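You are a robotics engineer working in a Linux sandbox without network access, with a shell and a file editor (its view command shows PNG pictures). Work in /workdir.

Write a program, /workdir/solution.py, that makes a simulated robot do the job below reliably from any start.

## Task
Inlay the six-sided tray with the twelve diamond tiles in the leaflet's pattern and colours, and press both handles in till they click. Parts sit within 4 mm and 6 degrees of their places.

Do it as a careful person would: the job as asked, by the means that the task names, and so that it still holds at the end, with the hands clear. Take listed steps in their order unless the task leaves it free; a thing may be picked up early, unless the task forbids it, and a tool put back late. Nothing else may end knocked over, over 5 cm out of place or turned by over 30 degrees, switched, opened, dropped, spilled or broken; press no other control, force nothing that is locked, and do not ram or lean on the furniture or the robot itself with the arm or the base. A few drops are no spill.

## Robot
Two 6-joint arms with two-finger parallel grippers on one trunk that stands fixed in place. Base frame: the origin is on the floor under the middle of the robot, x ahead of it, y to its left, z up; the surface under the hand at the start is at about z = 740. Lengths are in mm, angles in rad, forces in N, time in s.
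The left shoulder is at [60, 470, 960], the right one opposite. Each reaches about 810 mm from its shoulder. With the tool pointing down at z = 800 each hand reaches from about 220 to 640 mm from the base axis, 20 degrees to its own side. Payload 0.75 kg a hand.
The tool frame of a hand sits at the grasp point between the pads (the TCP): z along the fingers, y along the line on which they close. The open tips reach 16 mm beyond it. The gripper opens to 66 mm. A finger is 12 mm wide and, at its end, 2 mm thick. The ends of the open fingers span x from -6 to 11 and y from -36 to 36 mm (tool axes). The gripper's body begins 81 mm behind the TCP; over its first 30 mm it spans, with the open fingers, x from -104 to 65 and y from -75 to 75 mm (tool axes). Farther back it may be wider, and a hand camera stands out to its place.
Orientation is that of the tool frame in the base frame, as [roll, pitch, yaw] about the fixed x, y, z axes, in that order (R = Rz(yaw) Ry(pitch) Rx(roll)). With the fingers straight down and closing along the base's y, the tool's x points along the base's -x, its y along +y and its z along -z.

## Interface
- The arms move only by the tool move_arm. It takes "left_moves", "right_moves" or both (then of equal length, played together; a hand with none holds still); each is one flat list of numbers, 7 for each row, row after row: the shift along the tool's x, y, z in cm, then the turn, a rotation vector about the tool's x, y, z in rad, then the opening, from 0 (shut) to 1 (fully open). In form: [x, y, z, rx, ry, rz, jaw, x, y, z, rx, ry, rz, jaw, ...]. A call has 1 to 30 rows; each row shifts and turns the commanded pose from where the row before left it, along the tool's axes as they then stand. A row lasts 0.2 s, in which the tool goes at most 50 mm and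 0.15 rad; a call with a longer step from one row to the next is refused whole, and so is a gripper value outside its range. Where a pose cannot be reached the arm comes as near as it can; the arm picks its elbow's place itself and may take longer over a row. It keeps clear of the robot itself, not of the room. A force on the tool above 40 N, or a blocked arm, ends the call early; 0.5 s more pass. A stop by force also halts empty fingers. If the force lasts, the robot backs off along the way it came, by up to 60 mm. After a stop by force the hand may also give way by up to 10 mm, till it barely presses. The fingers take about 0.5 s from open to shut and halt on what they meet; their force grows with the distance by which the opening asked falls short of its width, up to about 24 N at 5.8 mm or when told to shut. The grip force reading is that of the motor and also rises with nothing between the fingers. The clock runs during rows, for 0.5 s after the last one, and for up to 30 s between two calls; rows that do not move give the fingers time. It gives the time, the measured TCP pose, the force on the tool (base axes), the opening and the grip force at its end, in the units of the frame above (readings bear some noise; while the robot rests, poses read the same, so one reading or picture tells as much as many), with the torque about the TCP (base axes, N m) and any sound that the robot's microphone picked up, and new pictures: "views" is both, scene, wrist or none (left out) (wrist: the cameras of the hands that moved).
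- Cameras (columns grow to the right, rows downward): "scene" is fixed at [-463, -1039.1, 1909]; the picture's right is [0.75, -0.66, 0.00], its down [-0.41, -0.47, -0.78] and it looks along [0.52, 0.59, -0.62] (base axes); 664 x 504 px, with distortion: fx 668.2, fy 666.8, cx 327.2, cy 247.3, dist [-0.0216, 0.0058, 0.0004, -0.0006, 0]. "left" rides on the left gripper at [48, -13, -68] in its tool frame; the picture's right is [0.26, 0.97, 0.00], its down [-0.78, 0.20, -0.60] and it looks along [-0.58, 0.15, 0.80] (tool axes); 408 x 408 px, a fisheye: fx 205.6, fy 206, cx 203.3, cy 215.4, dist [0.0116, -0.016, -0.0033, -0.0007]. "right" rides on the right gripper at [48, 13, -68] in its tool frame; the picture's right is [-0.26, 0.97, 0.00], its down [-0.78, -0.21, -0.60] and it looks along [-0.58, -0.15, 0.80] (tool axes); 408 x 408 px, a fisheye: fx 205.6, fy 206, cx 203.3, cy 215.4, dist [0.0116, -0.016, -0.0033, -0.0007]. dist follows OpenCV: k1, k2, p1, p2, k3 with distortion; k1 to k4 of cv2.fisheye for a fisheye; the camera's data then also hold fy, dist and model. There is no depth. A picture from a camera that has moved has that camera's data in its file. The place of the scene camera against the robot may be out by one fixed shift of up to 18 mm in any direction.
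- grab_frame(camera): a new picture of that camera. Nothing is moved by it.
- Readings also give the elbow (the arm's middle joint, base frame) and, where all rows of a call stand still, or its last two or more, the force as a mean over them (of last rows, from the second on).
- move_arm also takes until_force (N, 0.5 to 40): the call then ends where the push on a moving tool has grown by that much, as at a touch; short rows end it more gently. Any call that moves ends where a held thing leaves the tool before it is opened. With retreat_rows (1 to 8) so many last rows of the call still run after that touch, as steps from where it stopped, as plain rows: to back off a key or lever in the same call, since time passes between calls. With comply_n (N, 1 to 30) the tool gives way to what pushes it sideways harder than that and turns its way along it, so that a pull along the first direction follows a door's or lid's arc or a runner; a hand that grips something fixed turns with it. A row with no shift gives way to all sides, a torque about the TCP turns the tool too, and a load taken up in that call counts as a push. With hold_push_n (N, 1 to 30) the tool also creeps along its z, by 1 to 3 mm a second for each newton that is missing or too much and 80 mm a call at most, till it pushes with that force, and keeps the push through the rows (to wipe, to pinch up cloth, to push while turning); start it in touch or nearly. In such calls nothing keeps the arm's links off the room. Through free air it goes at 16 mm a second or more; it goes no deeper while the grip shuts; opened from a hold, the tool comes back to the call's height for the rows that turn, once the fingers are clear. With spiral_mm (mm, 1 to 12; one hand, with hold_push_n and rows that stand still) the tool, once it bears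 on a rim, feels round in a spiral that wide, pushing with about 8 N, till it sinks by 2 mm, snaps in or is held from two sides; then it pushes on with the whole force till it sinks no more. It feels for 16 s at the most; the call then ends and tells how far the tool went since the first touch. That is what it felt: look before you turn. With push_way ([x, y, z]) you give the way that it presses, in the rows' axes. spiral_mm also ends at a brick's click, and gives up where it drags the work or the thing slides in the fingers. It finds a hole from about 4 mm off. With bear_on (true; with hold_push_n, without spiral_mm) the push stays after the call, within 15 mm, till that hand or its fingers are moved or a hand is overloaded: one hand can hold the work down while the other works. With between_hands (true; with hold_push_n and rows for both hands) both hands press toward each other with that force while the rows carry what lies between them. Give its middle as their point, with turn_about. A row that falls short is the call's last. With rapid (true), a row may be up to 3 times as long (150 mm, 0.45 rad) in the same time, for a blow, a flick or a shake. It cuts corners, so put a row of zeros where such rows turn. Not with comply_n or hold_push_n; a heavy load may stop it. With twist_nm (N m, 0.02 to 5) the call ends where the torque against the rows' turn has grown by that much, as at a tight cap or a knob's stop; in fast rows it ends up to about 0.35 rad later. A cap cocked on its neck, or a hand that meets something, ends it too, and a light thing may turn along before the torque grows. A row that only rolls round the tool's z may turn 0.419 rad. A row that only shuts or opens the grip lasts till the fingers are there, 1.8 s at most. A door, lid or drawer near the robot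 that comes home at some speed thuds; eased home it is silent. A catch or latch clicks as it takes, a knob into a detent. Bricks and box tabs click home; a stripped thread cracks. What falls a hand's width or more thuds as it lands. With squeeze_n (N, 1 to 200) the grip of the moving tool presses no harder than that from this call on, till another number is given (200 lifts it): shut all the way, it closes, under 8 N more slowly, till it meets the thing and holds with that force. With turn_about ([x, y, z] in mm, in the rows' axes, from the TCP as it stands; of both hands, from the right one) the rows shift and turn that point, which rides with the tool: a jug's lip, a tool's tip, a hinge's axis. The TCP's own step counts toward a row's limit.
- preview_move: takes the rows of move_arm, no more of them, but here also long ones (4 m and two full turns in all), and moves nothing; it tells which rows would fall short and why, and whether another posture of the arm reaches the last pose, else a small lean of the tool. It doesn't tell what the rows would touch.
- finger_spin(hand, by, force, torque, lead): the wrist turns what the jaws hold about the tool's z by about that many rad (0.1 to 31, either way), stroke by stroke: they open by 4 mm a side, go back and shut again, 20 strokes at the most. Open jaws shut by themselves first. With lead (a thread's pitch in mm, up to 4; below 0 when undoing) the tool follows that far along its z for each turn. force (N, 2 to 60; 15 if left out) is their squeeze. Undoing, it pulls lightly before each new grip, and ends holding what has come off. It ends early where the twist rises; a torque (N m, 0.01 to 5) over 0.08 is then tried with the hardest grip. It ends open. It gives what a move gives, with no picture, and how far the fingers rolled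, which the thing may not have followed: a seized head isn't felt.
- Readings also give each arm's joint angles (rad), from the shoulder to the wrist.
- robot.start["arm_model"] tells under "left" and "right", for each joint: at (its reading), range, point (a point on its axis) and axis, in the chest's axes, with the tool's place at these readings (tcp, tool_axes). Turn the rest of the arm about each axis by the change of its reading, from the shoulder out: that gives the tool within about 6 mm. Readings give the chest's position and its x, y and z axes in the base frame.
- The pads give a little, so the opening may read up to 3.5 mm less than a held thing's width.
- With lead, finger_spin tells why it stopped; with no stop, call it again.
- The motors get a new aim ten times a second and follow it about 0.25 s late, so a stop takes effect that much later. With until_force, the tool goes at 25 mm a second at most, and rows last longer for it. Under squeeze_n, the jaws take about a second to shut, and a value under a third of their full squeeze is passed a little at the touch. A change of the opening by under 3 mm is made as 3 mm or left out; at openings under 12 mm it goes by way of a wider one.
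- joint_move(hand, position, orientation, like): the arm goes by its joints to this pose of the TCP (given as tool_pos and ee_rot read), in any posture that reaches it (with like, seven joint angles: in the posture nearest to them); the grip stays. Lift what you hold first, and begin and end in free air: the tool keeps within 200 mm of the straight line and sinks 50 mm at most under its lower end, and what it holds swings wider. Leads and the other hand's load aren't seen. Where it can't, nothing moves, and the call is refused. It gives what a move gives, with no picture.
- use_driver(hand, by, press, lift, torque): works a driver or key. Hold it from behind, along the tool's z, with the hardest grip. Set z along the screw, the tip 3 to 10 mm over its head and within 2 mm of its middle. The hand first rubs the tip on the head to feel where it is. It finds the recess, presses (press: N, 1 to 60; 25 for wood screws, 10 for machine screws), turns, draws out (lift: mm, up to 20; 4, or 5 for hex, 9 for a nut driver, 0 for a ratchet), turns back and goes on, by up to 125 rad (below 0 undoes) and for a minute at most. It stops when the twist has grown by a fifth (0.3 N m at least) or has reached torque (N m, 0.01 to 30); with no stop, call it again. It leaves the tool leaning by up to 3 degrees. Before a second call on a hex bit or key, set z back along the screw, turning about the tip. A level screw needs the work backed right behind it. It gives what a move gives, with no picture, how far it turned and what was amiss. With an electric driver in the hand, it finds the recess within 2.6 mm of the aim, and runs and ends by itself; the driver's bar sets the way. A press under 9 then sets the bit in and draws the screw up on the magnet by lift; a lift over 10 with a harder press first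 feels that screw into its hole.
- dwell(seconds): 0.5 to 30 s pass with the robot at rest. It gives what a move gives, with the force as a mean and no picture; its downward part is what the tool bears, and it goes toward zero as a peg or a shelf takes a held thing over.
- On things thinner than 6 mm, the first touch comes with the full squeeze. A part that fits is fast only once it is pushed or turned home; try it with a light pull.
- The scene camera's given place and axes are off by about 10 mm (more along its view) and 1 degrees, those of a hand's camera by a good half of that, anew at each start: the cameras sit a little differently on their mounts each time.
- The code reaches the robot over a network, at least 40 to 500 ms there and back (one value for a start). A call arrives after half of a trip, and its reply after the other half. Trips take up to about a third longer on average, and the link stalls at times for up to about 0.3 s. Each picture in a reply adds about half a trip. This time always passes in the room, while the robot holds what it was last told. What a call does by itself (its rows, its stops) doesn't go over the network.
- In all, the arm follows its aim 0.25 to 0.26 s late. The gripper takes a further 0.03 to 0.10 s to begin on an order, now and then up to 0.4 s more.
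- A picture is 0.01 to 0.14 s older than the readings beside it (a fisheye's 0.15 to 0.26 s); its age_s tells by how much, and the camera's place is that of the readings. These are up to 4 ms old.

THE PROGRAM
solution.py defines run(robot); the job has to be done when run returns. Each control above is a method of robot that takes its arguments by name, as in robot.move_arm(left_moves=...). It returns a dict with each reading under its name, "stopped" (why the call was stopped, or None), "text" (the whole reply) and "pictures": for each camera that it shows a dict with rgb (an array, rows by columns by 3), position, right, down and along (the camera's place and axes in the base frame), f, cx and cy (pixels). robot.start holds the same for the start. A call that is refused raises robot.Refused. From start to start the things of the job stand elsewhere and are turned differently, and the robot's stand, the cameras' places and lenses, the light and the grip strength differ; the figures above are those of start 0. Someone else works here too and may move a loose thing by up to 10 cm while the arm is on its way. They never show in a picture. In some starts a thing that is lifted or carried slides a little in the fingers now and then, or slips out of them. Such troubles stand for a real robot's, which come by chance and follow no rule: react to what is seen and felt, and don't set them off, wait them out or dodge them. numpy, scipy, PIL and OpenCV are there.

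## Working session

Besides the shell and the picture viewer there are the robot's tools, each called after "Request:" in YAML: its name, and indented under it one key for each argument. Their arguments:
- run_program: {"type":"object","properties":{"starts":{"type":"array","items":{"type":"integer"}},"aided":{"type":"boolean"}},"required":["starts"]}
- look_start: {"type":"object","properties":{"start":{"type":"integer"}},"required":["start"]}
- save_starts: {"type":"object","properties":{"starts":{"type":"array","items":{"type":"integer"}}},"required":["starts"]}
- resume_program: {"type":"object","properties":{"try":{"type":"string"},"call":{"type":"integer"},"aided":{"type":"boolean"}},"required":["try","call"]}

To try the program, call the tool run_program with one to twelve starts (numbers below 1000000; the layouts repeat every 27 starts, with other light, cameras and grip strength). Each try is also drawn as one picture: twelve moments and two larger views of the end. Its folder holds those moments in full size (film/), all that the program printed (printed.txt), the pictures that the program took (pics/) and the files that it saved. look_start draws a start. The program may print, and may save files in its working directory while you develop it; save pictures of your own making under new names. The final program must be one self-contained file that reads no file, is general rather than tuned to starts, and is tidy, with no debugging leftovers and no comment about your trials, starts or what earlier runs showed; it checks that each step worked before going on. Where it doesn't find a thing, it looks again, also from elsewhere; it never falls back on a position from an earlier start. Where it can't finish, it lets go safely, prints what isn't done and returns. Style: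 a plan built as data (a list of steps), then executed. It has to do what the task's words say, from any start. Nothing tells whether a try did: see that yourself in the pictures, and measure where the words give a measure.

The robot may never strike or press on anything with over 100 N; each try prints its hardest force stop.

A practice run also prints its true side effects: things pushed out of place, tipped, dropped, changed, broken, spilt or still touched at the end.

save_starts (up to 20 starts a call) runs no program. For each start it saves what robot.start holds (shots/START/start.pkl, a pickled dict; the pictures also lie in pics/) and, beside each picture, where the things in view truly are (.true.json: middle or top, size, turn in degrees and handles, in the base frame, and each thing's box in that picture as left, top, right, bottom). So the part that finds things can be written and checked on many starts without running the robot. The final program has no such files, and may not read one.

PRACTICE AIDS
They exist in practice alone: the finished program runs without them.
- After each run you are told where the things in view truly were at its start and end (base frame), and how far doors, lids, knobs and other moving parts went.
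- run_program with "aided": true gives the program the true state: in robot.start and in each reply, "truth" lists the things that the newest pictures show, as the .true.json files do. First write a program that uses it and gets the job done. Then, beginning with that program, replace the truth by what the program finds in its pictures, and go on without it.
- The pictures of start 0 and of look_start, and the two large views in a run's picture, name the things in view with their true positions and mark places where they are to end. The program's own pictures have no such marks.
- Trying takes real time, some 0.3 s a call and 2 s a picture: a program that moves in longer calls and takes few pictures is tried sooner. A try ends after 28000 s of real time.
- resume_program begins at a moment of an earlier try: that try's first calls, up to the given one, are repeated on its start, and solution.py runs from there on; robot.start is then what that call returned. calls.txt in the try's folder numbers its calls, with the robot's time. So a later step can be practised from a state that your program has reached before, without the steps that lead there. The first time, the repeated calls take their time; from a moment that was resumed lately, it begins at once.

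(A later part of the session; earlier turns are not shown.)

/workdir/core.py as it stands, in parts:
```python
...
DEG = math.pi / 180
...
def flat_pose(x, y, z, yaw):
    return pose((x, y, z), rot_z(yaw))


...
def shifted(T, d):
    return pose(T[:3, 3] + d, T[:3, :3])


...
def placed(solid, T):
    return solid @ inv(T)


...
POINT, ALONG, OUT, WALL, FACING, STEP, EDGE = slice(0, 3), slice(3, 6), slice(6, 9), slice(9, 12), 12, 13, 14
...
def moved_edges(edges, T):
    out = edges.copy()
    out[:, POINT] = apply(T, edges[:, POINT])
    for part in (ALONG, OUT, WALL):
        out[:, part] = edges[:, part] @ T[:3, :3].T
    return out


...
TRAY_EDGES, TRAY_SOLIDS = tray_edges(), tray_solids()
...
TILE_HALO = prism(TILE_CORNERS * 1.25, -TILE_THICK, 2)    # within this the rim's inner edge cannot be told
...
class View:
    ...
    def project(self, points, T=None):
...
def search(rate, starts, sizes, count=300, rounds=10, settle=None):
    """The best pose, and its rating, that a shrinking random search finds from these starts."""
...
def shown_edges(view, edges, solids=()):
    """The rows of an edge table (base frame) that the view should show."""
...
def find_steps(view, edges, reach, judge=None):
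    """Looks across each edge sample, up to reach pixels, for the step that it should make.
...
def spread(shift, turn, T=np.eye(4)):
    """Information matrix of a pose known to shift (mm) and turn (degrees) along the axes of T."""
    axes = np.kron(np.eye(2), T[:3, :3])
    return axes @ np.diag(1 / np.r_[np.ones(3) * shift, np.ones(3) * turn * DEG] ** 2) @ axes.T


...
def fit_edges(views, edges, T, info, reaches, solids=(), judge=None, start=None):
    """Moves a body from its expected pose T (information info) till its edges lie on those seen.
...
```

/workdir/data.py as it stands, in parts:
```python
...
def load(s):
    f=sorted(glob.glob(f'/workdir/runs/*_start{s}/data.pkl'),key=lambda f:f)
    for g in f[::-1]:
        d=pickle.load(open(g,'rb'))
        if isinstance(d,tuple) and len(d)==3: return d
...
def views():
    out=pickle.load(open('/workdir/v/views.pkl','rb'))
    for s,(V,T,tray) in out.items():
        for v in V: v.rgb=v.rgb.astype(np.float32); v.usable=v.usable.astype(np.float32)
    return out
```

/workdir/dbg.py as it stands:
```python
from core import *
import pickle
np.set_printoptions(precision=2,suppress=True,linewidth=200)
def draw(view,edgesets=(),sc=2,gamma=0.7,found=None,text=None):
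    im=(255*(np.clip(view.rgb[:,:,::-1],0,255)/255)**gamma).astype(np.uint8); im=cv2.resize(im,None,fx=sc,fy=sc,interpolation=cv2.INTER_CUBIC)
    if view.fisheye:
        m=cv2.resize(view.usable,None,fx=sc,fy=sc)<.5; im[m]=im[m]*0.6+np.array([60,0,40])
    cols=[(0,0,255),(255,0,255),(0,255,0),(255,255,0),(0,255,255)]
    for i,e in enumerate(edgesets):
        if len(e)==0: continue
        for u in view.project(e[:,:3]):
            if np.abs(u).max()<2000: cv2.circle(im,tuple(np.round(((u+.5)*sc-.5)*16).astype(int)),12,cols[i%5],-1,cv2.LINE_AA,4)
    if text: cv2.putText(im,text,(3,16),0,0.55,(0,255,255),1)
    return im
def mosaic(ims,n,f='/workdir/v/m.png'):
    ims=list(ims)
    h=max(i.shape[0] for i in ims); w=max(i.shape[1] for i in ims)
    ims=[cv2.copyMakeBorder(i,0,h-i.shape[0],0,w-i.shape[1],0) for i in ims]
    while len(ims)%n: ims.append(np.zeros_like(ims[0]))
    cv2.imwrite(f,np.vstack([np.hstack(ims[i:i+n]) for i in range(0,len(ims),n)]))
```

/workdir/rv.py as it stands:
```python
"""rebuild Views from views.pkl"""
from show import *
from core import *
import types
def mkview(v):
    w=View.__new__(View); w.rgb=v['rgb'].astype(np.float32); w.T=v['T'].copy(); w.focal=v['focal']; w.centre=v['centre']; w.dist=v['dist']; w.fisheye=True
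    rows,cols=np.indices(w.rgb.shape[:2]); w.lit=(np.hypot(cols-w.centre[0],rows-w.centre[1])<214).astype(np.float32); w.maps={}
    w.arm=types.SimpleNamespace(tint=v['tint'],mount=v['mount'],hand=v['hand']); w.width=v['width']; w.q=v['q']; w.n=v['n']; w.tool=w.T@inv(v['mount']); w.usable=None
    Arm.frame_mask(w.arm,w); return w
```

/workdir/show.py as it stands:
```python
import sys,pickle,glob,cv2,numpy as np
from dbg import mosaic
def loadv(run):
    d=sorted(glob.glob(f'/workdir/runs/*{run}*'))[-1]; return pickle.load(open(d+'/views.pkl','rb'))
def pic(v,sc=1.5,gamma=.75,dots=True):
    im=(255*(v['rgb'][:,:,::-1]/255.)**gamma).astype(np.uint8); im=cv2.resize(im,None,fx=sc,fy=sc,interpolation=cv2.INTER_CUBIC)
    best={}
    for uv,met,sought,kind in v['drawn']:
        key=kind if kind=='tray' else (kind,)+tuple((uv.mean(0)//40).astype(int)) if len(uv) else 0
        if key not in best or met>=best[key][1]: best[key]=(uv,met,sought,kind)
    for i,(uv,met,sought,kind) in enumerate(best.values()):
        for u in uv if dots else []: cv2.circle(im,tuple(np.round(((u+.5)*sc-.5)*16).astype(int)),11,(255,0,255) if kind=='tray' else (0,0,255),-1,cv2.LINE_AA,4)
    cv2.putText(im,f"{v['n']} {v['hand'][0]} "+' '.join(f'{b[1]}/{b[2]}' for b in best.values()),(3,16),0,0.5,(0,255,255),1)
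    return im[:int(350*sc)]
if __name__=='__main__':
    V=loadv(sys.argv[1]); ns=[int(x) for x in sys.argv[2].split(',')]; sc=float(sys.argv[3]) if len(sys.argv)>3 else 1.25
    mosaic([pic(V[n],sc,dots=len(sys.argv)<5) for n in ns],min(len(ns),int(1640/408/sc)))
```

```bash
cd /workdir && python - <<'E'
import pickle
V=pickle.load(open('runs/027_start4/views.pkl','rb'))
for v in V[62:68]: print(v['n'],v['hand'][0],[(d[1],d[2]) for d in v['drawn'] if d[3]=='tray'][:3],end='; ')
E
awk '$1>=1186 && $1<=1500' runs/027_start4/log.txt | grep -vE 'refind.*True|set_jaw|study|locate' | cut -c1-170 | tail -n +8| head -60; python show.py 027_start4 66 1.6
```

```text
62 r [(262, 268)]; 63 r [(218, 235)]; 64 l []; 65 l []; 66 l [(93, 144)]; 67 l [(311, 380), (311, 380)]; 1202      go L (358.0,270.9,784.4 y122.1 t34.9) miss [ 0.1  0.8 -0.7] [ 0.3 -0.   0.4] F [1.5, -0.1, 0.9]
1204      go L (358.0,270.9,776.4 y122.1 t34.9) miss [ 0.1 -0.2  1.2] [ 0.1 -0.1 -0.1] F [-0.4, 0.6, 1.2]
1212    < pick  = True 
1212   < fetch  = <1.51 cream(362.9,263.2,767.0 y92.2 t0.1) L w48/60 c0.41 tool-tilt35 ->(583.1,30.2,783.0 y90.4 t0.0)> 
1212 ROOM 2.2 [-3.2  2.5]
1218    grip view168 shift(tool) [-0.9  0.5  0. ] turn [-0.1  0.5 -0.3] [(53, 55)] w 46.7
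1218    tray view168 81 103 [0.3 0.9 0.5] [ 0.09  0.05 -0.05]
1220    go L (575.0,40.7,806.5 y119.9 t35.5) miss [1.9 0.3 0.4] [-0.  -0.2  0. ] F [0.3, -0.4, 0.8]
1221    grip view169 shift(tool) [ 0.1  0.  -0.1] turn [-0.   0.  -0.1] [(50, 54)] w 46.7
1223    go L (575.1,40.6,798.5 y119.8 t35.5) miss [ 0.2 -1.4  0.6] [-0.3 -0.1  0.3] F [-4.2, 2.6, 1.0]
1225    go L (575.1,40.6,790.1 y119.8 t35.5) miss [ 0.3  1.1 -1. ] [ 0.3  0.1 -0.1] F [-0.7, 0.6, 1.3]
1226    grip view170 shift(tool) [ 0.1 -0.1 -0.3] turn [ 0.1  0.  -0. ] [(52, 54)] w 46.7
1226 SINK 3.3 of 3.2 [-0.6 -1. ] [-0.3 -0.   0. ]
1229    go L (579.4,37.9,792.2 y119.8 t35.6) miss [-1.7 -1.6 -0.8] [ 0.2 -0.1 -0.3] F [-7.3, 1.9, 3.2] push [2. 1. 0.]
1231    go L (579.4,37.9,792.2 y119.8 t35.6) miss [-2.5 -0.7 -1.7] [ 0.2  0.4 -0.4] F [0.9, -0.3, 0.2] push [ 2. -1.  0.]
1232    go L (581.9,38.6,793.8 y120.1 t35.9) miss [0.2 0.5 0.2] [ 0.3  0.  -0. ] F [2.2, -1.2, -1.3]
1239  ! set_tile Trouble('the tray cannot be made out')
1239 ! lay_tile Trouble('the tray cannot be made out')
1241 > find_tray  L
1245  < spot_tray  = [(497.6,32.3,752.3 y1.4 t3.7) 0.75] 
1245   tray view172 238 298 [ 0.5  0.5 -0.7] [ 0.05 -0.02 -0.06]
1245 < find_tray  = view172 
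1245 > survey 
1249   tray view173 84 94 [ 0.9 -0.2  0.2] [-0.01 -0.04 -0.  ]
1258   tray view175 296 325 [ 0.6  0.5 -0.1] [ 0.03 -0.04  0.13]
1267   tray view176 120 141 [ 0.1 -0.3  0.1] [-0.02 -0.07 -0.01]
1276   tray view178 256 299 [-0.8  0.4 -0.2] [0.03 0.1  0.02]
1317    tray view185 173 217 [-0.2  0.3  0. ] [0.12 0.13 0.03]
1320    tray view186 88 120 [ 0.4  0.8 -0.4] [ 0.09 -0.01 -0.06]
1335    tray view189 213 218 [-0.1  0.4 -0. ] [0.05 0.01 0.01]
1339    tray view190 215 234 [ 0.2 -0.1 -0.2] [ 0.   -0.01  0.05]
1339 > review_inlay 
1351   tray view191 195 249 [ 0.1  0.1 -0.2] [-0.07  0.06 -0.02]
1356   tray view192 231 255 [-0.3  0.1  0.3] [-0.    0.04 -0.03]
1367   tray view193 235 276 [-0.1 -0.2  0.5] [-0.09  0.07 -0.01]
1372   tray view194 223 260 [ 0.3 -0.4  0.6] [0.03 0.04 0.05]
1372  > survey 
1381    tray view195 68 70 [-0.5 -0.4  0.2] [-0.05  0.03 -0.05]
1389    tray view197 295 325 [ 0.2  0.1 -0. ] [-0.02 -0.02  0.11]
1398    tray view198 129 153 [0.4 0.1 0.3] [ 0.01 -0.08  0.  ]
1407    tray view200 260 307 [-0.1  0.2 -0.1] [ 0.03  0.01 -0.02]
1447     tray view207 176 222 [-0.1  0.1  0.2] [ 0.1   0.08 -0.02]
1451     tray view208 96 122 [ 0.4  1.1 -0.2] [ 0.06  0.02 -0.09]
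1465     tray view211 213 218 [-0.3  0.1 -0.1] [0.04 0.03 0.01]
1469     tray view212 220 236 [0.2 0.3 0. ] [ 0.05 -0.02  0.07]
1469 > lay_tile  0
1469  > shove  cream(580.1,34.0,775.4 y95.9 t0.3) 0
1481    tray view213 105 146 [-0.4 -0.2  0. ] [0.04 0.14 0.12]
1487    go L (549.7,19.8,786.1 y126.1 t25.0) miss [ 4.4 -1.4  5.6] [-0.4 -0.8  0.2] F [-5.3, 3.5, 1.1]
1491    go L (555.1,23.8,786.1 y126.1 t25.0) miss [2.  0.8 2.9] [-0.  -0.2  0.3] F [-4.9, 4.2, 0.9]
1492    go L (555.1,23.8,786.1 y126.1 t25.0) miss [-1.4 -3.   2.4] [-0.2 -0.2 -0.4] F [-1.8, -2.1, -1.0] push [2. 1. 0.]
1494    go L (554.1,25.0,783.8 y126.5 t24.7) miss [-0.3 -2.4  3.2] [-0.1 -0.1 -0.3] F [5.5, -3.1, 0.5]
1499    tray view214 90 136 [1.  0.1 0.4] [ 0.13 -0.08  0.13]
1499  > shove  cream(582.4,34.8,775.1 y91.1 t0.5) 0
1499  > shove  cream(582.4,34.8,775.1 y91.1 t0.5) 0
1499  > shove  cream(582.4,34.8,775.1 y91.1 t0.5) 0
1499 > lay_tile  120
1499  > shove  cream(582.4,34.8,775.1 y91.1 t0.5) 0
1499  > shove  cream(582.4,34.8,775.1 y91.1 t0.5) 0
1499  > shove  cream(582.4,34.8,775.1 y91.1 t0.5) 0
```

View /workdir/v/m.png

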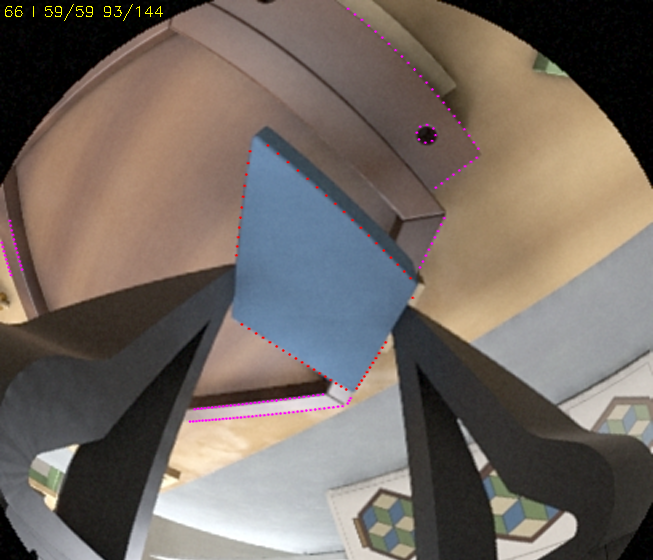

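```bash
cd /workdir && grep FINAL runs/027_start4/log.txt; grep -E 'cream\(58' runs/027_start4/log.txt | grep refind | cut -c1-140 | tail -12; sed -n '/^def edge(/,/^TRAY_EDGES/p' src/c_shapes.py; python show.py 027_start4 171,213,214 1.3
```

```text
2365 FINAL -60 green out,side,z [-1.8  2.3  2. ] [ 0.9 -3.2  1.8]
2365 FINAL 180 cream out,side,z [-0.4 -0.5 -0. ] [-0.3  0.  -0.1]
2365 FINAL -120 blue out,side,z [-1.3 -1.4 -0.9] [-1.1 -0.7  1.9]
2365 FINAL 120 green out,side,z [-3.  -0.5  0.5] [ 0.6  0.2 -2.1]
2365 FINAL 0 cream out,side,z [ 0.8 -0.6 -0. ] [ 0.8  0.  -0.1]
1499    refind view214 cream(582.4,34.8,775.1 y91.1 t0.5) True (72, 72) [ 2.2  1.2 -0.5] [-0.3  0.1 -4.9]
1657    refind view232 cream(583.5,31.9,775.7 y90.7 t0.2) True (52, 57) [ 0.8 -2.7  0.6] [ 0.3 -0.1 -0.4]
1738   refind view246 cream(583.1,31.5,775.5 y91.0 t0.8) True (62, 63) [ 0.1 -0.  -0.3] [0.7 0.3 0. ]
1781    refind view252 cream(584.2,30.9,775.2 y90.8 t0.6) True (67, 68) [ 1.1 -0.6 -0.3] [-0.5  0.  -0.2]
1861   refind view266 cream(585.2,31.3,775.7 y90.7 t0.4) True (62, 66) [-0.6 -0.5  0.5] [ 0.1 -0.3 -0. ]
1898    refind view272 cream(585.1,31.3,775.7 y90.8 t0.4) False (54, 72) [0. 0. 0.] [0. 0. 0.]
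2035    refind view296 cream(585.7,31.3,775.4 y90.6 t0.1) True (68, 69) [ 0.6 -0.1 -0.3] [-0.3 -0.2 -0.1]
2115   refind view310 cream(585.2,31.1,776.1 y91.0 t1.5) True (64, 67) [-0.6 -0.2  0.7] [0.9 1.1 0.4]
2153    refind view316 cream(586.1,31.3,775.1 y90.3 t0.1) True (72, 72) [ 1.   0.2 -1.1] [-0.9 -1.2 -0.7]
2233   refind view330 cream(585.6,31.1,775.5 y90.8 t1.3) True (68, 71) [-0.5 -0.3  0.5] [0.7 1.1 0.5]
2270    refind view336 cream(585.5,31.1,775.5 y90.8 t1.3) False (55, 72) [0. 0. 0.] [0. 0. 0.]
2365   refind view354 cream(586.1,30.7,775.0 y90.6 t0.8) True (54, 54) [ 0.5 -0.3 -0.6] [ 0.1 -1.1 -0.2]
def edge(a, b, out, wall=(0, 0, 0), facing=0, step=0, spacing=3.0, trim=2.5):
    a, b = np.asarray(a, float), np.asarray(b, float)
    length = np.linalg.norm(b - a)
    t = np.linspace(trim, length - trim, max(2, int(length / spacing)))
    rest = np.r_[unit(b - a), out, wall, facing, step, 0]
    return np.c_[a + t[:, None] * unit(b - a), np.tile(rest, (len(t), 1))]


def edge_table(edges):
    for number, rows in enumerate(edges):
        rows[:, EDGE] = number
    return np.vstack(edges)


def outline_sides(outline, z):
    corners = at_height(outline, z)
    return zip(corners, np.roll(corners, -1, 0), at_height(side_normals(outline), 0))


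def moved_edges(edges, T):
    out = edges.copy()
    out[:, POINT] = apply(T, edges[:, POINT])
    for part in (ALONG, OUT, WALL):
        out[:, part] = edges[:, part] @ T[:3, :3].T
    return out


def tray_edges():
    edges = []
    outer = [side for side in outline_sides(hexagon(RIM_OUT), RIM_TOP) if abs(side[2][1]) < 0.9]
    for s in (1, -1):
        lug = rectangle(-LUG_HALF, LUG_HALF, s * RIM_OUT, s * LUG_OUT)
        outer += [side for side in outline_sides(lug, LUG_TOP) if side[2][1] * s > -0.5]
        for x in (-HOLE_X, HOLE_X):
            a = np.arange(8) * 45 * DEG
            ring = np.c_[np.cos(a), np.sin(a), 0 * a]
            edges.append(np.c_[[x, s * HOLE_Y, LUG_TOP] + HOLE_RADIUS * ring, np.cross(UP, ring), ring,
                               np.tile([0, 0, 0, 0, 1, 0], (8, 1))])
    for a, b, n in outer:
        edges += [edge(a, b, n, n, -1, 1), edge(a, b, n, n, 1, -1)]
    return edge_table(edges + [edge(a, b, -n, -n, 1, -1) for a, b, n in outline_sides(hexagon(RIM_IN), RIM_TOP)])


def tray_solids():
    outer, inner = hexagon(RIM_OUT), hexagon(RIM_IN)
    walls = [np.array([inner[k - 1], outer[k - 1], outer[k], inner[k]]) for k in range(6)]
    lugs = [rectangle(-LUG_HALF, LUG_HALF, s * RIM_OUT, s * LUG_OUT) for s in (1, -1)]
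    return [prism(wall, 0, RIM_TOP) for wall in walls + lugs]


TRAY_EDGES, TRAY_SOLIDS = tray_edges(), tray_solids()
```

View /workdir/v/m.png

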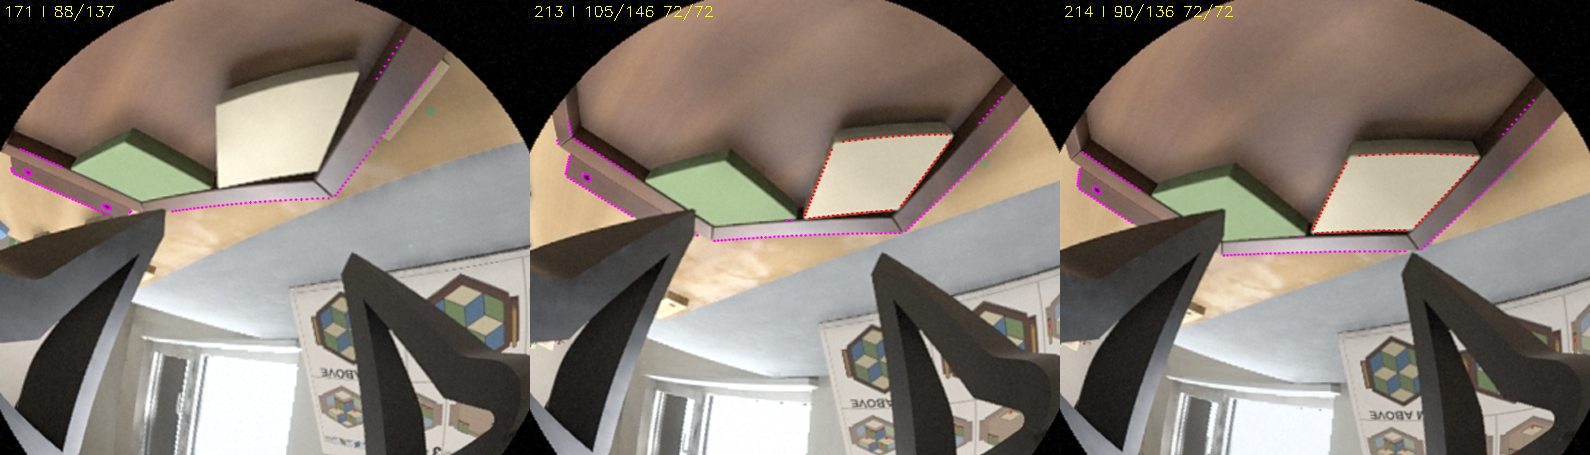

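```bash
cd /workdir && cat src/h_plan.py; cat src/b_kin.py | sed -n 1,55p
```

```text
# ---------------------------------------------------------------- choosing grips

Carry = namedtuple("Carry", "cost thing arm grip goal")
BARE = Relief([])
STANDOFF, TOUCH = 9.0, 4.2          # of the shut fingers' middle from a tile's side: before a push, and in it


def strain(arm, poses):
    """A cost for having the hand at each pose, which grows toward the end of the arm's reach."""
    room = joint_room(arm.solver()(poses))
    return np.where(room > LEAST_ROOM, 0.03 / np.maximum(room, LEAST_ROOM), np.inf)


def grip_costs(arm, grips, T, relief):
    """What each grip costs an arm on a thing at this pose; infinite where the hand cannot get there."""
    poses = T @ np.array([grip.T for grip in grips])
    costs = np.maximum(strain(arm, poses), strain(arm, pose(35 * UP) @ poses)) + 0.2 * (1 + poses[:, 2, 2])
    openings = np.array([grip.opening for grip in grips])
    for opening in set(openings):
        chosen = np.isfinite(costs) & (openings == opening)
        if chosen.any():
            gap = relief.clearance(poses[chosen], hand_parts(opening)) + 5 * np.abs(poses[chosen, 2, 1])
            costs[chosen] += np.where(gap > 0, 0.1 * np.exp(-gap), np.inf)
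    return costs


class Ways:
    """The ways in which either arm can take a thing where it lies, and bring it to a goal."""

    def __init__(self, bench, thing, goal=None):
        self.bench, self.thing, self.relief = bench, thing, bench.relief(thing)
        own = np.array([grip.cost for grip in thing.GRIPS])
        T = thing.rests(self.relief)(thing.T[None])[0]
        T = T if apart(T, thing.T)[0] < 4 else thing.T
        self.take = {arm: own + thing.mishaps + grip_costs(arm, thing.GRIPS, T, self.relief)
                     for arm in bench.arms if thing in bench.lying() and not bench.burdens(thing)}
        own = np.where([grip.fitting for grip in thing.GRIPS], own, np.inf)
        self.goals = [] if goal is None else twins(goal)
        self.bring = {(arm, k): own + 2 * grip_costs(arm, thing.GRIPS, T, self.relief)
                      for arm in bench.arms for k, T in enumerate(self.goals)}

    def direct(self):
        """The best carry straight to the goal, if there is one."""
        carries = []
        for (arm, k), bring in self.bring.items():
            costs = self.take.get(arm, np.inf) + bring
            carries.append(Carry(costs.min(), self.thing, arm, self.thing.GRIPS[costs.argmin()], self.goals[k]))
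        return cheapest(carries)

    def free_spots(self):
        """Frames on the bare board in which the thing could lie with room around it."""
        spots = np.array([self.bench.board @ flat_pose(x, y, 0, yaw * DEG)
                          for x in range(-140, 141, 20) for y in range(-380, 381, 20) for yaw in range(0, 360, 15)])
        points = carried(spots @ self.thing.LYING, self.thing.POINTS[::2])
        return spots[(self.relief.height(points, 14) == BOARD_TOP).all(1) & (self.relief.height(points) == BOARD_TOP).all(1)]

    def lowered(self, grip, shares):
        """The ways to have a held thing on a bare top, as costs and poses: flat, or tilted to spare the hand."""
        for flip, share in itertools.product(twins(np.eye(4)), shares):
            T = self.thing.LYING @ flip
            fingers = (T @ grip.T)[:3, 2]
            tilt = share * math.acos(np.clip(-fingers[2], -1, 1))
            T = self.thing.rests(BARE)(nudged(T, np.r_[0, 0, 0, tilt * unit(np.cross(UP, fingers))])[None])[0]
            lack = -BARE.clearance((T @ grip.T)[None], hand_parts(grip.opening))[0]
            if lack < 9 * share:
                yield (tilt / (20 * DEG)) ** 2, raised(T, max(lack, 0) - TABLE_TOP)

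    def options_at(self, spots, holds, shares=(0,)):
        """For each spot the best of these holds (cost, arm, grip): its cost, and its arm, grip and the thing's pose."""
        table, options = [], []
        for cost, arm, grip in holds:
            for extra, T in self.lowered(grip, shares) if len([o for o in options if o[0] is arm]) < 90 else ():
                table.append(cost + extra + strain(arm, spots @ (T @ grip.T)))
                options.append((arm, grip, T))
        if not options:
            return np.full(len(spots), np.inf), []
        return np.min(table, 0), [options[k] for k in np.argmin(table, 0)]

    def holds(self, tables):
        """The usable grips of these tables of costs (by arm), the cheapest first."""
        holds = [(costs[k], arm, self.thing.GRIPS[k]) for arm, costs in tables for k in np.flatnonzero(np.isfinite(costs))]
        return sorted(holds, key=lambda hold: hold[0])

    def relay(self, holds=None):
        """The best carry to a spot on the board from which the goal can be reached, if there is one."""
        spots = self.free_spots()
        if not len(spots):
            return None
        costs, first = self.options_at(spots, holds or self.holds(self.take.items()), (0, 0.35, 0.7))
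        hops = [first]
        if len(self.goals):
            onward, second = self.options_at(spots, self.holds((arm, costs) for (arm, _), costs in self.bring.items()))
            costs, hops = costs + onward, [first, second]
        costs = costs + np.linalg.norm(spots[:, :2, 3] - self.thing.place[:2], axis=1) / 4000
        for other in self.bench.lying(self.thing):
            costs = costs + 0.5 * np.exp((60 - np.linalg.norm(spots[:, :2, 3] - other.place[:2], axis=1)) / 25)
        for k in np.argsort(costs)[:min(600, np.isfinite(costs).sum())]:
            if all(self.relief.clearance((spots[k] @ T @ grip.T)[None], hand_parts(grip.opening + 4))[0] > -0.7
                   for _, grip, T in (hop[k] for hop in hops)):
                arm, grip, T = first[k]
                return Carry(costs[k], self.thing, arm, grip, spots[k] @ T)
        return None


def easiest(arms, poses):
    """The arm, and the one of these poses, with which the hand is most upright and has reach to spare."""
    poses = np.array(poses)
    costs = np.array([np.maximum(strain(arm, poses), strain(arm, pose(50 * UP) @ poses)) + 1 + poses[:, 2, 2] for arm in arms])
    if np.isinf(costs.min()):
        raise Trouble("a place is out of reach")
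    return arms[costs.min(1).argmin()], poses[costs.min(0).argmin()]


def best_shove(bench, tile, way):
    """How to push a tile about this way, if there is room: an arm, its shut hand beside the tile, the direction."""
    poses = np.array([tile.T @ grip.T @ pose((0, side * (TILE_WIDTH / 2 + STANDOFF), 0))
                      for grip in tile.GRIPS if grip.opening == 60 for side in (1, -1)])
    ways = unit(poses[:, :3, 1] * [1, 1, 0] * np.tile([-1, 1], len(poses) // 2)[:, None])
    costs = np.repeat([grip.cost for grip in tile.GRIPS if grip.opening == 60], 2) - 3 * ways @ unit(way)
    costs[(bench.relief(tile).clearance(poses, hand_parts(0)) < 0) | (ways @ unit(way) < 0.3)] = np.inf
    costs = np.array([costs + np.maximum(strain(arm, poses), strain(arm, pose(45 * UP) @ poses)) for arm in bench.arms])
    if np.isinf(costs.min()):
        return None
    best = costs.min(0).argmin()
    return bench.arms[costs[:, best].argmin()], poses[best], ways[best]


def cheapest(carries):
    return min((carry for carry in carries if carry and np.isfinite(carry.cost)), key=lambda c: c.cost, default=None)


def outline_of(T):
    return apply(T, at_height(TILE_CORNERS, 0))[:, :2]


def easiest_entry(slot, neighbours):
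    """The pose near a slot at which a tile has most room between the rim and these poses of tiles, and that room."""
    aim = slot_pose(slot, 0.0 if is_outer(slot) else 1.2)
    shifts = np.array(list(itertools.product(np.arange(-4, 4.1, 0.25), repeat=2)))
    own = outline_of(aim)
    corners = own + shifts[:, None]
    room = RIM_IN - (corners @ side_normals(hexagon(RIM_IN)).T).max((1, 2))
    for other in map(outline_of, neighbours):
        normals = np.vstack([side_normals(own), side_normals(other)])
        room = np.minimum(room, ((other @ normals.T).min(0) - (corners @ normals.T).max(1)).max(1))
    best = np.argmax(np.minimum(room, 2.2) - 0.1 * np.linalg.norm(shifts, axis=1))
    return shifted(aim, [*shifts[best], 0]), room[best]

# ---------------------------------------------------------------- arm

UPPER_ARM = np.array([60.0, 0.0, 300.0])
FOREARM, HAND_LENGTH = 300.0, 199.7
JOINT_LOW = np.array([-3.05, -1.81, 0.20, -3.05, -1.83, -3.05])
JOINT_HIGH = np.array([3.05, 1.2217, 3.10, 3.05, 2.19, 3.05])


def shoulder(hand):
    return np.array([60.0, 470.0 * SIDE[hand], 960.0])


def forward(hand, q, frames=False):
    """Pose of the TCP; with frames also the joints' axes and a point on each."""
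    R0 = rot_z(q[0])
    R2 = R0 @ rot_y(q[1] + q[2])
    R3 = R2 @ rot_z(q[3])
    R = R3 @ rot_y(q[4]) @ rot_z(q[5])
    base = shoulder(hand)
    elbow = base + R0 @ rot_y(q[1]) @ UPPER_ARM
    wrist = elbow + FOREARM * R2[:, 2]
    T = pose(wrist + HAND_LENGTH * R[:, 2], R)
    if not frames:
        return T
    axes = np.array([UP, R0[:, 1], R0[:, 1], R2[:, 2], R3[:, 1], R[:, 2]])
    return T, axes, np.array([base, base, elbow, wrist, wrist, wrist])


def jacobian(hand, q, point=None):
    T, axes, points = forward(hand, q, True)
    point = T[:3, 3] if point is None else point
    return np.vstack([np.cross(axes, point - points).T, axes.T])


def inverse(hand, T):
    """Joint angles for one pose or many, elbow up and wrist bent down; nan beyond the arm's length."""
    w = T[..., :3, 3] - HAND_LENGTH * T[..., :3, 2] - shoulder(hand)
    upper, crook = np.linalg.norm(UPPER_ARM), math.atan2(UPPER_ARM[0], UPPER_ARM[2])
    fold = ((w ** 2).sum(-1) - upper ** 2 - FOREARM ** 2) / (2 * upper * FOREARM)
    bend, waist = np.arccos(np.where(np.abs(fold) < 1, fold, np.nan)), np.arctan2(w[..., 1], w[..., 0])
    first = (np.arctan2(np.hypot(w[..., 0], w[..., 1]), w[..., 2])
             - np.arctan2(FOREARM * np.sin(bend), upper + FOREARM * np.cos(bend)))
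    cw, sw, cp, sp = np.cos(waist), np.sin(waist), np.cos(first + bend), np.sin(first + bend)
    forearm = np.stack([cw * cp, sw * cp, -sp, -sw, cw, 0 * cw, cw * sp, sw * sp, cp], -1)
    M = forearm.reshape(w.shape + (3,)) @ T[..., :3, :3]
    return np.stack([waist, first - crook, bend + crook, np.arctan2(M[..., 1, 2], M[..., 0, 2]),
                     np.arccos(np.clip(M[..., 2, 2], -1, 1)), np.arctan2(M[..., 2, 1], -M[..., 2, 0])], -1)


def joint_room(q):
    """How far (rad) postures are from the joints' ends, a stretched elbow and a straight wrist."""
    ends = np.minimum(q - JOINT_LOW, JOINT_HIGH - q).min(-1)
    return np.nan_to_num(np.min([ends, (q[..., 2] - 0.35) * 0.35, (q[..., 4] - 0.15) * 0.6], 0), nan=-1.0)
```

```bash
cd /workdir && cat > st.py <<'E'
import sys,re,glob,math,numpy as np
for d in sorted(sum((glob.glob(f'runs/{a}*') for a in sys.argv[1:]),[])):
    L=open(d+'/log.txt').read().split('\n'); out=[]; slot=None
    for i,l in enumerate(L):
        m=re.search(r'> set_tile +(-?\d+)',l)
        if m: slot=int(m[1]); sinks=0; last=None
        if 'SINK' in l: sinks+=1
        m=re.search(r'< fetch .*\) ([LR]) w.*tilt(\d+)',l)
        if m: who=m[1]+m[2]
        m=re.search(r'ROOM (-?[\d.]+)',l)
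        if m: room=m[1]
        if slot is not None and re.search(r'> (lay_tile|shove|review|fit_h)|! ',l) and '> set_tile' not in l:
            r=[x for x in L[i-3:i] if 'refind' in x]
            if r and '!' not in l:
                v=re.findall(r'\[([^\]]*)\]',r[-1]); e=np.array(v[0].split(),float); t=np.array(v[1].split(),float); a=math.radians(slot)
                out.append(f"{slot}:{who} r{room} s{sinks} ({e[0]*math.cos(a)+e[1]*math.sin(a):.1f},{-e[0]*math.sin(a)+e[1]*math.cos(a):.1f},{t[2]:.0f}°)"+('' if 'True' in r[-1] else 'X'))
            else: out.append(f'{slot}:!')
            slot=None
        if re.search(r'> shove',l): out.append('sh'+l.split()[-1] if l.split()[-1][-1]!=']' else 'room')
    print(d[5:],' '.join(out))
E
python st.py 026_start20 027_start7 027_start15 027_start21
```

```text
026_start20 60:L15 r2.4 s1 (-4.2,2.7,0°) sh60 -60:R21 r2.4 s1 (-4.1,-1.7,0°) sh-60 180:L5 r2.4 s1 (-1.3,0.2,-1°) 0:L35 r1.6 s1 (-1.0,-0.8,-1°) 120:L1 r1.5 s1 (-2.9,0.3,0°) -120:R10 r1.8 s1 (-2.2,-0.6,0°) 30:L20 r2.3 s1 (-0.5,-0.7,1°) room -30:L25 r1.5 s1 (0.3,-0.4,-0°) room 90:R35 r1.0 s1 (-1.4,-0.7,0°) room -90:! -90:! -90:R16 r0.9 s1 (-0.1,0.8,0°) 150:! 150:! room room room 150:R34 r0.6 s1 (-2.3,1.9,-0°) room -150:R15 r0.9 s1 (-2.2,0.8,-1°)
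027_start15 60:L5 r2.4 s1 (-1.6,-0.9,-1°) -60:R31 r2.4 s1 (-4.1,-2.0,-1°) sh-60 180:L5 r2.4 s1 (-3.3,-1.3,-0°) 0:L20 r0.6 s3 (-0.6,0.8,0°) 120:L1 r0.4 s1 (-1.2,-0.1,0°) -120:L14 r1.6 s1 (-3.6,1.6,0°) 30:L15 r1.8 s1 (-0.1,-0.4,0°) -30:L20 r1.1 s1 (-1.0,-1.1,-0°) 90:L35 r1.2 s1 (-0.8,-0.7,-0°) room room -90:R35 r1.2 s1 (-3.1,-2.5,0°) room room room 150:L5 r0.1 s1 (0.2,0.4,0°) room room -150:R20 r1.2 s1 (-0.8,0.6,0°)
027_start21 60:L15 r2.4 s1 (-3.7,2.8,1°) sh60 -60:R25 r2.4 s1 (-4.7,0.5,-1°) sh-60 180:L5 r2.4 s1 (-0.5,-0.2,-0°) 0:L35 r0.3 s1 (-0.4,0.7,0°) 120:L5 r2.0 s1 (-1.3,-0.9,-0°) -120:R10 r2.3 s1 (-0.4,0.3,0°) 30:L19 r2.2 s1 (-0.2,-1.1,-0°) room -30:! -30:L30 r1.0 s1 (0.3,-0.2,-0°) room 90:R35 r1.5 s1 (-0.2,0.7,-1°) -90:R15 r1.4 s1 (-2.5,-2.1,-0°) room room 150:! room room room 150:L19 r0.5 s1 (0.1,1.1,-0°) room room -150:R15 r1.4 s1 (-1.3,0.7,-0°)
027_start7 60:L5 r2.4 s1 (-0.4,-0.0,0°) -60:L15 r2.4 s1 (-0.3,-0.1,-0°) 180:L0 r2.4 s1 (-1.1,0.5,1°) 0:L10 r2.0 s1 (-1.3,-0.6,-0°) 120:L5 r1.9 s1 (-2.0,2.0,-1°) -120:L27 r1.2 s1 (-1.4,0.4,-0°) 30:L25 r2.3 s1 (-2.1,0.4,-2°) -30:L15 r0.9 s1 (-0.5,-0.2,0°) room 90:L5 r1.2 s1 (-2.0,1.4,-0°) -90:R25 r0.8 s1 (-3.9,-3.4,-0°) sh-90 room room 150:L5 r1.0 s1 (0.2,0.1,-0°) room -150:R26 r1.1 s1 (-0.5,0.7,0°)
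```

```bash
cd /workdir && for r in 026_start20 027_start15 027_start21; do grep -A9 'SINK' runs/$r/log.txt | grep -vE 'tray view|^--' | head -14 | cut -c1-130 | grep -vE 'set_jaw [LR] 66'; done
```

```text
165 SINK 11.3 of 5.7 [-2.3  0.7] [ 0.6  0.4 -0. ]
167    go L (538.8,102.2,793.2 y120.0 t14.4) miss [ 3.3 -0.3  6.7] [-0.3 -0.7  0.1] F [3.7, -7.1, -3.0] push [0. 2. 0.]
170    go L (538.8,102.2,793.2 y120.0 t14.4) miss [ 1.  -0.2  3.4] [-0.2 -0.4 -0. ] F [-2.9, -1.2, -3.9] push [2. 1. 0.]
171    go L (537.8,102.4,789.9 y120.1 t14.0) miss [ 0.1 -0.2 -0.3] [-0. -0.  0.] F [-1.5, 0.8, -0.1]
172   < set_jaw L 55.60 = 55.40 
178    refind view29 blue(536.3,95.9,774.6 y-29.8 t0.1) True (72, 72) [-4.4 -2.3 -0.4] [-0.1 -0.1  0.3]
178  > shove  blue(536.3,95.9,774.6 y-29.8 t0.1) 60
260 SINK 7.2 of 4.3 [-1.6 -0.9] [0.8 0.4 0.2]
263    go R (537.9,-54.3,793.0 y-120.0 t20.6) miss [ 1.1 -0.2  0.9] [-0.4 -0.4  0. ] F [-7.4, -1.2, -0.5] push [ 2. -1.  0.]
264    go R (537.9,-54.3,793.0 y-120.0 t20.6) miss [ 0.7 -0.2  0.5] [-0.1 -0.2 -0. ] F [-4.5, -0.3, -0.8] push [-0. -2.  0.]
266    go R (537.1,-54.1,792.5 y-120.1 t20.6) miss [-0.2 -0.1 -0.2] [0.  0.1 0.1] F [-1.2, -0.3, 0.2]
268   < set_jaw R 55.60 = 55.80 
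178 SINK 6.7 of 5.2 [-0.3  0.5] [-0.5  0.1 -0. ]
180    go L (535.8,154.3,792.5 y120.6 t5.7) miss [-1.5 -2.2 -2.7] [-0.2 -0.2 -0. ] F [-6.1, 0.9, 0.1] push [-0.  2.  0.]
182    go L (535.8,154.3,792.5 y120.6 t5.7) miss [-1.7 -1.7 -2.2] [ 0.   0.1 -0. ] F [-3.5, -0.4, 6.4] push [2. 1. 0.]
183    go L (537.6,156.0,794.7 y120.7 t5.8) miss [ 0.3 -0.1 -0.4] [-0.1 -0.1  0.1] F [-1.8, 0.8, -0.5]
184   < set_jaw L 55.80 = 55.80 
189    refind view33 blue(536.3,151.3,774.1 y-30.7 t0.2) True (72, 72) [ 0.  -1.8 -0.9] [-0.2 -0.  -1.2]
189 > lay_tile  -60
189  > set_tile  -60
226 SINK 8.1 of 4.2 [-1.6 -1.9] [-0.1  0.2  0.3]
228    go R (533.8,-1.8,792.7 y-119.8 t30.3) miss [1.1 0.5 2.4] [ 0.1 -0.4  0. ] F [-0.5, 3.6, -2.8] push [ 2. -1.  0.]
230    go R (533.8,-1.8,792.7 y-119.8 t30.3) miss [0.8 0.6 2.7] [ 0.1 -0.3  0.1] F [3.3, 5.0, -0.6] push [ 0. -2.  0.]
232    go R (533.0,-2.4,790.0 y-120.0 t30.1) miss [ 0.5  0.2 -0.4] [ 0.1 -0.2 -0.1] F [-2.7, -2.7, 0.4]
233   < set_jaw R 55.80 = 55.60 
594 SINK 7.5 of 5.4 [-0.8 -0.5] [-0.2  0.3 -0. ]
596    go L (538.1,104.2,793.0 y120.3 t14.4) miss [2.6 0.2 3.8] [-0.  -0.6 -0. ] F [4.3, -7.1, -2.6] push [-0.  2.  0.]
598    go L (538.1,104.2,793.0 y120.3 t14.4) miss [1.9 0.  2.2] [-0.1 -0.5 -0. ] F [-4.4, -1.8, -3.4] push [2. 1. 0.]
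599    go L (536.2,104.2,790.8 y120.4 t14.1) miss [-0.8  0.4 -0.5] [ 0.1  0.2 -0. ] F [1.4, 0.0, -0.1]
601   < set_jaw L 55.80 = 55.70 
606    refind view98 blue(536.3,98.2,774.6 y-29.4 t0.3) True (72, 72) [-4.3 -1.8 -0.4] [-0.   0.3  0.6]
606  > shove  blue(536.3,98.2,774.6 y-29.4 t0.3) 60
665 SINK 8.9 of 6.9 [-0.5 -0.5] [ 0.8 -0.4  0.1]
668    go R (539.7,-51.1,792.8 y-118.9 t15.4) miss [ 0.2 -0.1  0.1] [-0.1 -0.4 -0. ] F [-5.9, -1.7, 0.7] push [ 2. -1.  0.]
670    go R (539.7,-51.1,792.8 y-118.9 t15.4) miss [1.5 1.5 0.8] [ 0.3 -0.2 -0.1] F [-1.7, 2.5, 0.4] push [ 0. -2.  0.]
671    go R (538.1,-52.7,792.0 y-118.9 t15.0) miss [ 1.3 -1.5  1. ] [-0.2  0.  -0.1] F [0.3, 1.0, -1.1]
672   < set_jaw R 55.80 = 55.70 
```

```bash
cd /workdir && for r in 026_start20 027_start15 027_start21; do grep -B8 'SINK' runs/$r/log.txt | grep -E ' go |SINK' | head -8 | cut -c1-130 ; done; python - <<'E'
import re,numpy as np,glob
for pat in('026_start20','027_start7','027_start15','027_start21'):
    L=open(f'runs/{pat}/log.txt').read().split('\n'); Z=[]
    for i,l in enumerate(L):
        if 'SINK' in l:
            g=[x for x in L[i-8:i] if ' go ' in x][-3:]
            if len(g)==3: Z.append([float(re.search(r'miss \[([^\]]*)',x)[1].split()[2]) for x in g])
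    print(pat,np.array(Z).T.round(1).tolist())
E
```

```text
158    go L (537.3,99.9,810.3 y120.1 t14.2) miss [0.2 0.  0.3] [0.  0.1 0.1] F [-5.3, 3.5, -0.8]
161    go L (537.3,99.9,802.3 y120.0 t14.0) miss [-0.7 -1.1  0.1] [-0.2 -0.1  0. ] F [-4.3, 3.3, 0.6]
164    go L (537.3,99.9,791.2 y120.0 t14.0) miss [ 2.  -0.1  4.5] [-0.2 -0.2 -0.1] F [0.8, -0.3, 0.7]
165 SINK 11.3 of 5.7 [-2.3  0.7] [ 0.6  0.4 -0. ]
254    go R (535.9,-52.7,809.0 y-119.5 t20.8) miss [0.8 0.7 1.8] [ 0.4  0.  -0. ] F [1.0, 0.5, 0.8]
257    go R (536.1,-52.6,800.4 y-120.0 t21.3) miss [-0.8 -0.5 -1.4] [ 0.1  0.3 -0.3] F [1.1, 0.9, 0.4]
259    go R (536.1,-52.6,791.3 y-120.0 t21.3) miss [ 1.7 -0.1  0.8] [ 0.2 -0.3 -0.1] F [-2.4, -1.1, 0.7]
260 SINK 7.2 of 4.3 [-1.6 -0.9] [0.8 0.4 0.2]
172    go L (534.4,151.8,808.7 y120.5 t5.6) miss [ 0.6 -0.4  0.8] [-0.2 -0.2 -0.2] F [0.5, -1.0, 0.4]
175    go L (534.3,151.9,800.4 y120.6 t6.1) miss [-0.  -0.  -1.4] [-0.2 -0.   0.2] F [1.6, -1.1, 1.3]
177    go L (534.3,151.9,790.7 y120.6 t6.1) miss [ 0.5 -0.3  0.6] [0.  0.1 0. ] F [0.8, 0.1, 1.8]
178 SINK 6.7 of 5.2 [-0.3  0.5] [-0.5  0.1 -0. ]
220    go R (531.6,-0.3,808.4 y-119.3 t30.4) miss [ 0.2 -0.3 -1.4] [-0.2 -0.2 -0.2] F [0.7, 0.7, 2.2]
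223    go R (531.6,-0.3,800.2 y-119.4 t30.6) miss [-0.2  0.3 -0.6] [ 0.1 -0.   0. ] F [0.8, -0.1, 0.6]
225    go R (531.6,-0.3,790.7 y-119.4 t30.6) miss [0.8 1.  2.7] [ 0.3 -0.3  0.1] F [-2.2, -2.5, 1.0]
226 SINK 8.1 of 4.2 [-1.6 -1.9] [-0.1  0.2  0.3]
588    go L (536.4,101.5,809.0 y120.4 t15.0) miss [ 0.8 -0.4 -0.3] [-0.3 -0.2  0.1] F [0.4, -0.6, 0.1]
591    go L (536.6,101.7,801.2 y120.4 t14.7) miss [ 0.2 -1.  -0.1] [-0.2 -0.1  0.2] F [-4.6, 3.0, 0.7]
593    go L (536.6,101.7,791.1 y120.4 t14.7) miss [0.6 0.5 1.2] [-0.2 -0.1  0.1] F [-0.5, -0.1, 1.2]
594 SINK 7.5 of 5.4 [-0.8 -0.5] [-0.2  0.3 -0. ]
658    go R (537.9,-48.8,810.7 y-119.0 t16.9) miss [-0.2  0.7  0.8] [-0.2 -0.3  0.2] F [-2.6, -2.1, -0.2]
662    go R (538.1,-48.9,803.1 y-118.8 t16.2) miss [ 0.6 -0.6  0. ] [-0.2 -0.2  0. ] F [-2.7, -2.1, -0.3]
664    go R (538.1,-48.9,790.9 y-118.8 t16.2) miss [0.5 0.4 1.1] [0.  0.1 0.1] F [1.7, 1.3, 4.4]
665 SINK 8.9 of 6.9 [-0.5 -0.5] [ 0.8 -0.4  0.1]
026_start20 [[0.3, 1.8, 3.1, 1.9, -0.2, -0.1, 4.2, 2.2, 0.9, 1.9, 1.3, -0.0], [0.1, -1.4, -1.3, -1.1, -0.8, 2.1, -3.2, -0.8, 0.9, -1.0, -1.6, -1.2], [4.5, 0.8, -1.5, -1.3, 0.8, -0.5, -0.9, -2.3, -1.4, -1.4, 0.1, 2.0]]
027_start7 [[-0.7, -0.7, 0.8, 0.9, 0.5, -0.6, -0.2, -0.7, 1.1, -0.5, -0.6, 0.4], [-0.4, 0.0, -1.4, -2.1, 0.2, 0.3, -1.3, -0.2, -0.3, -0.7, -0.8, 0.3], [0.9, -1.3, 0.2, -0.1, 1.8, 0.7, 1.2, -1.8, 1.5, -1.0, -0.7, -1.0]]
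027_start15 [[0.8, -1.4, -0.4, 4.1, 5.9, 1.9, 1.8, 0.3, -0.6, -1.0, 0.0, -0.3, -0.7, 0.8], [-1.4, -0.6, 1.1, -1.0, 0.9, -0.7, 1.4, 0.9, 2.9, 1.8, 1.1, 1.1, 1.6, -5.1], [0.6, 2.7, -0.1, -5.3, -5.1, -3.6, -0.1, 0.3, 1.3, -1.3, -1.0, -0.2, -3.9, -1.2]]
027_start21 [[-0.3, 0.8, -0.0, 3.5, -1.1, 2.9, 3.0, 3.6, 4.1, -0.3, 3.4, -1.9, 0.2], [-0.1, 0.0, -0.0, 0.4, 1.1, -1.9, 0.4, -1.7, -2.2, -1.2, 6.3, -0.5, -0.6], [1.2, 1.1, 0.2, -1.5, -0.6, -0.5, -0.6, 0.3, -0.6, 0.1, -3.4, -1.0, -0.1]]
```

```bash
cd /workdir && cat > t21.py <<'E'
from rv import *
import pickle,sys
def tray_case(v,tr):
    w=mkview(v); w.usable=np.unpackbits(v['usable'])[:408*408].reshape(408,408).astype(np.float32)
    T=v['truth']; T=T['things'] if isinstance(T,dict) else T
    t0=[x for x in T if 'tray' in x['name']]
    c=np.array(t0[0]['centre']) if t0 else np.array([492,26,765])
    tiles=[flat_pose(x['centre'][0]-c[0],x['centre'][1]-c[1],x['centre'][2]+6-755,x['yaw']*DEG) for x in T if 'tile' in x['name'] and abs(x['centre'][2]-769)<2]
    sol=lambda P:[placed(s,P) for s in TRAY_SOLIDS]+[placed(TILE_HALO,P@t) for t in tiles]
    return w,sol
if __name__=='__main__':
  V=pickle.load(open(f'runs/{sys.argv[1]}/views.pkl','rb')); ims=[]
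  for n in map(int,sys.argv[2].split(',')):
    v=V[n]; tr=flat_pose(*eval(sys.argv[3]),755,0); w,sol=tray_case(v,tr)
    f=max((fit_edges([w],TRAY_EDGES,tr,spread(2,.7),(6,4,2.5,2),sol,start=shifted(tr,s)) for s in((0,0,0),(2,0,0),(-2,0,0),(0,2,0),(0,-2,0))),key=lambda f:f.met)
    e=shown_edges(w,moved_edges(TRAY_EDGES,f.T),sol(f.T)); uv,nn,wt=find_steps(w,e,2); p=w.project(e[:,POINT]); miss=((uv-p)*nn).sum(1)
    v['drawn']=[]; sc=2; im=pic(v,sc)
    for a,b,m,x in zip(p,uv,miss,wt):
        col=(0,200,0) if x>.2 and abs(m)<.9 else (255,0,0) if x<=.2 else (0,0,255)
        cv2.circle(im,tuple(np.round(((a+.5)*sc-.5)*16).astype(int)),14,col,-1,cv2.LINE_AA,4)
    print(n,f.met,f.sought); ims.append(im[:520])
  mosaic(ims,2)
E
python t21.py 027_start4 66,171 "(498,29.5)"
```

```text
66 86 146
171 87 139
```

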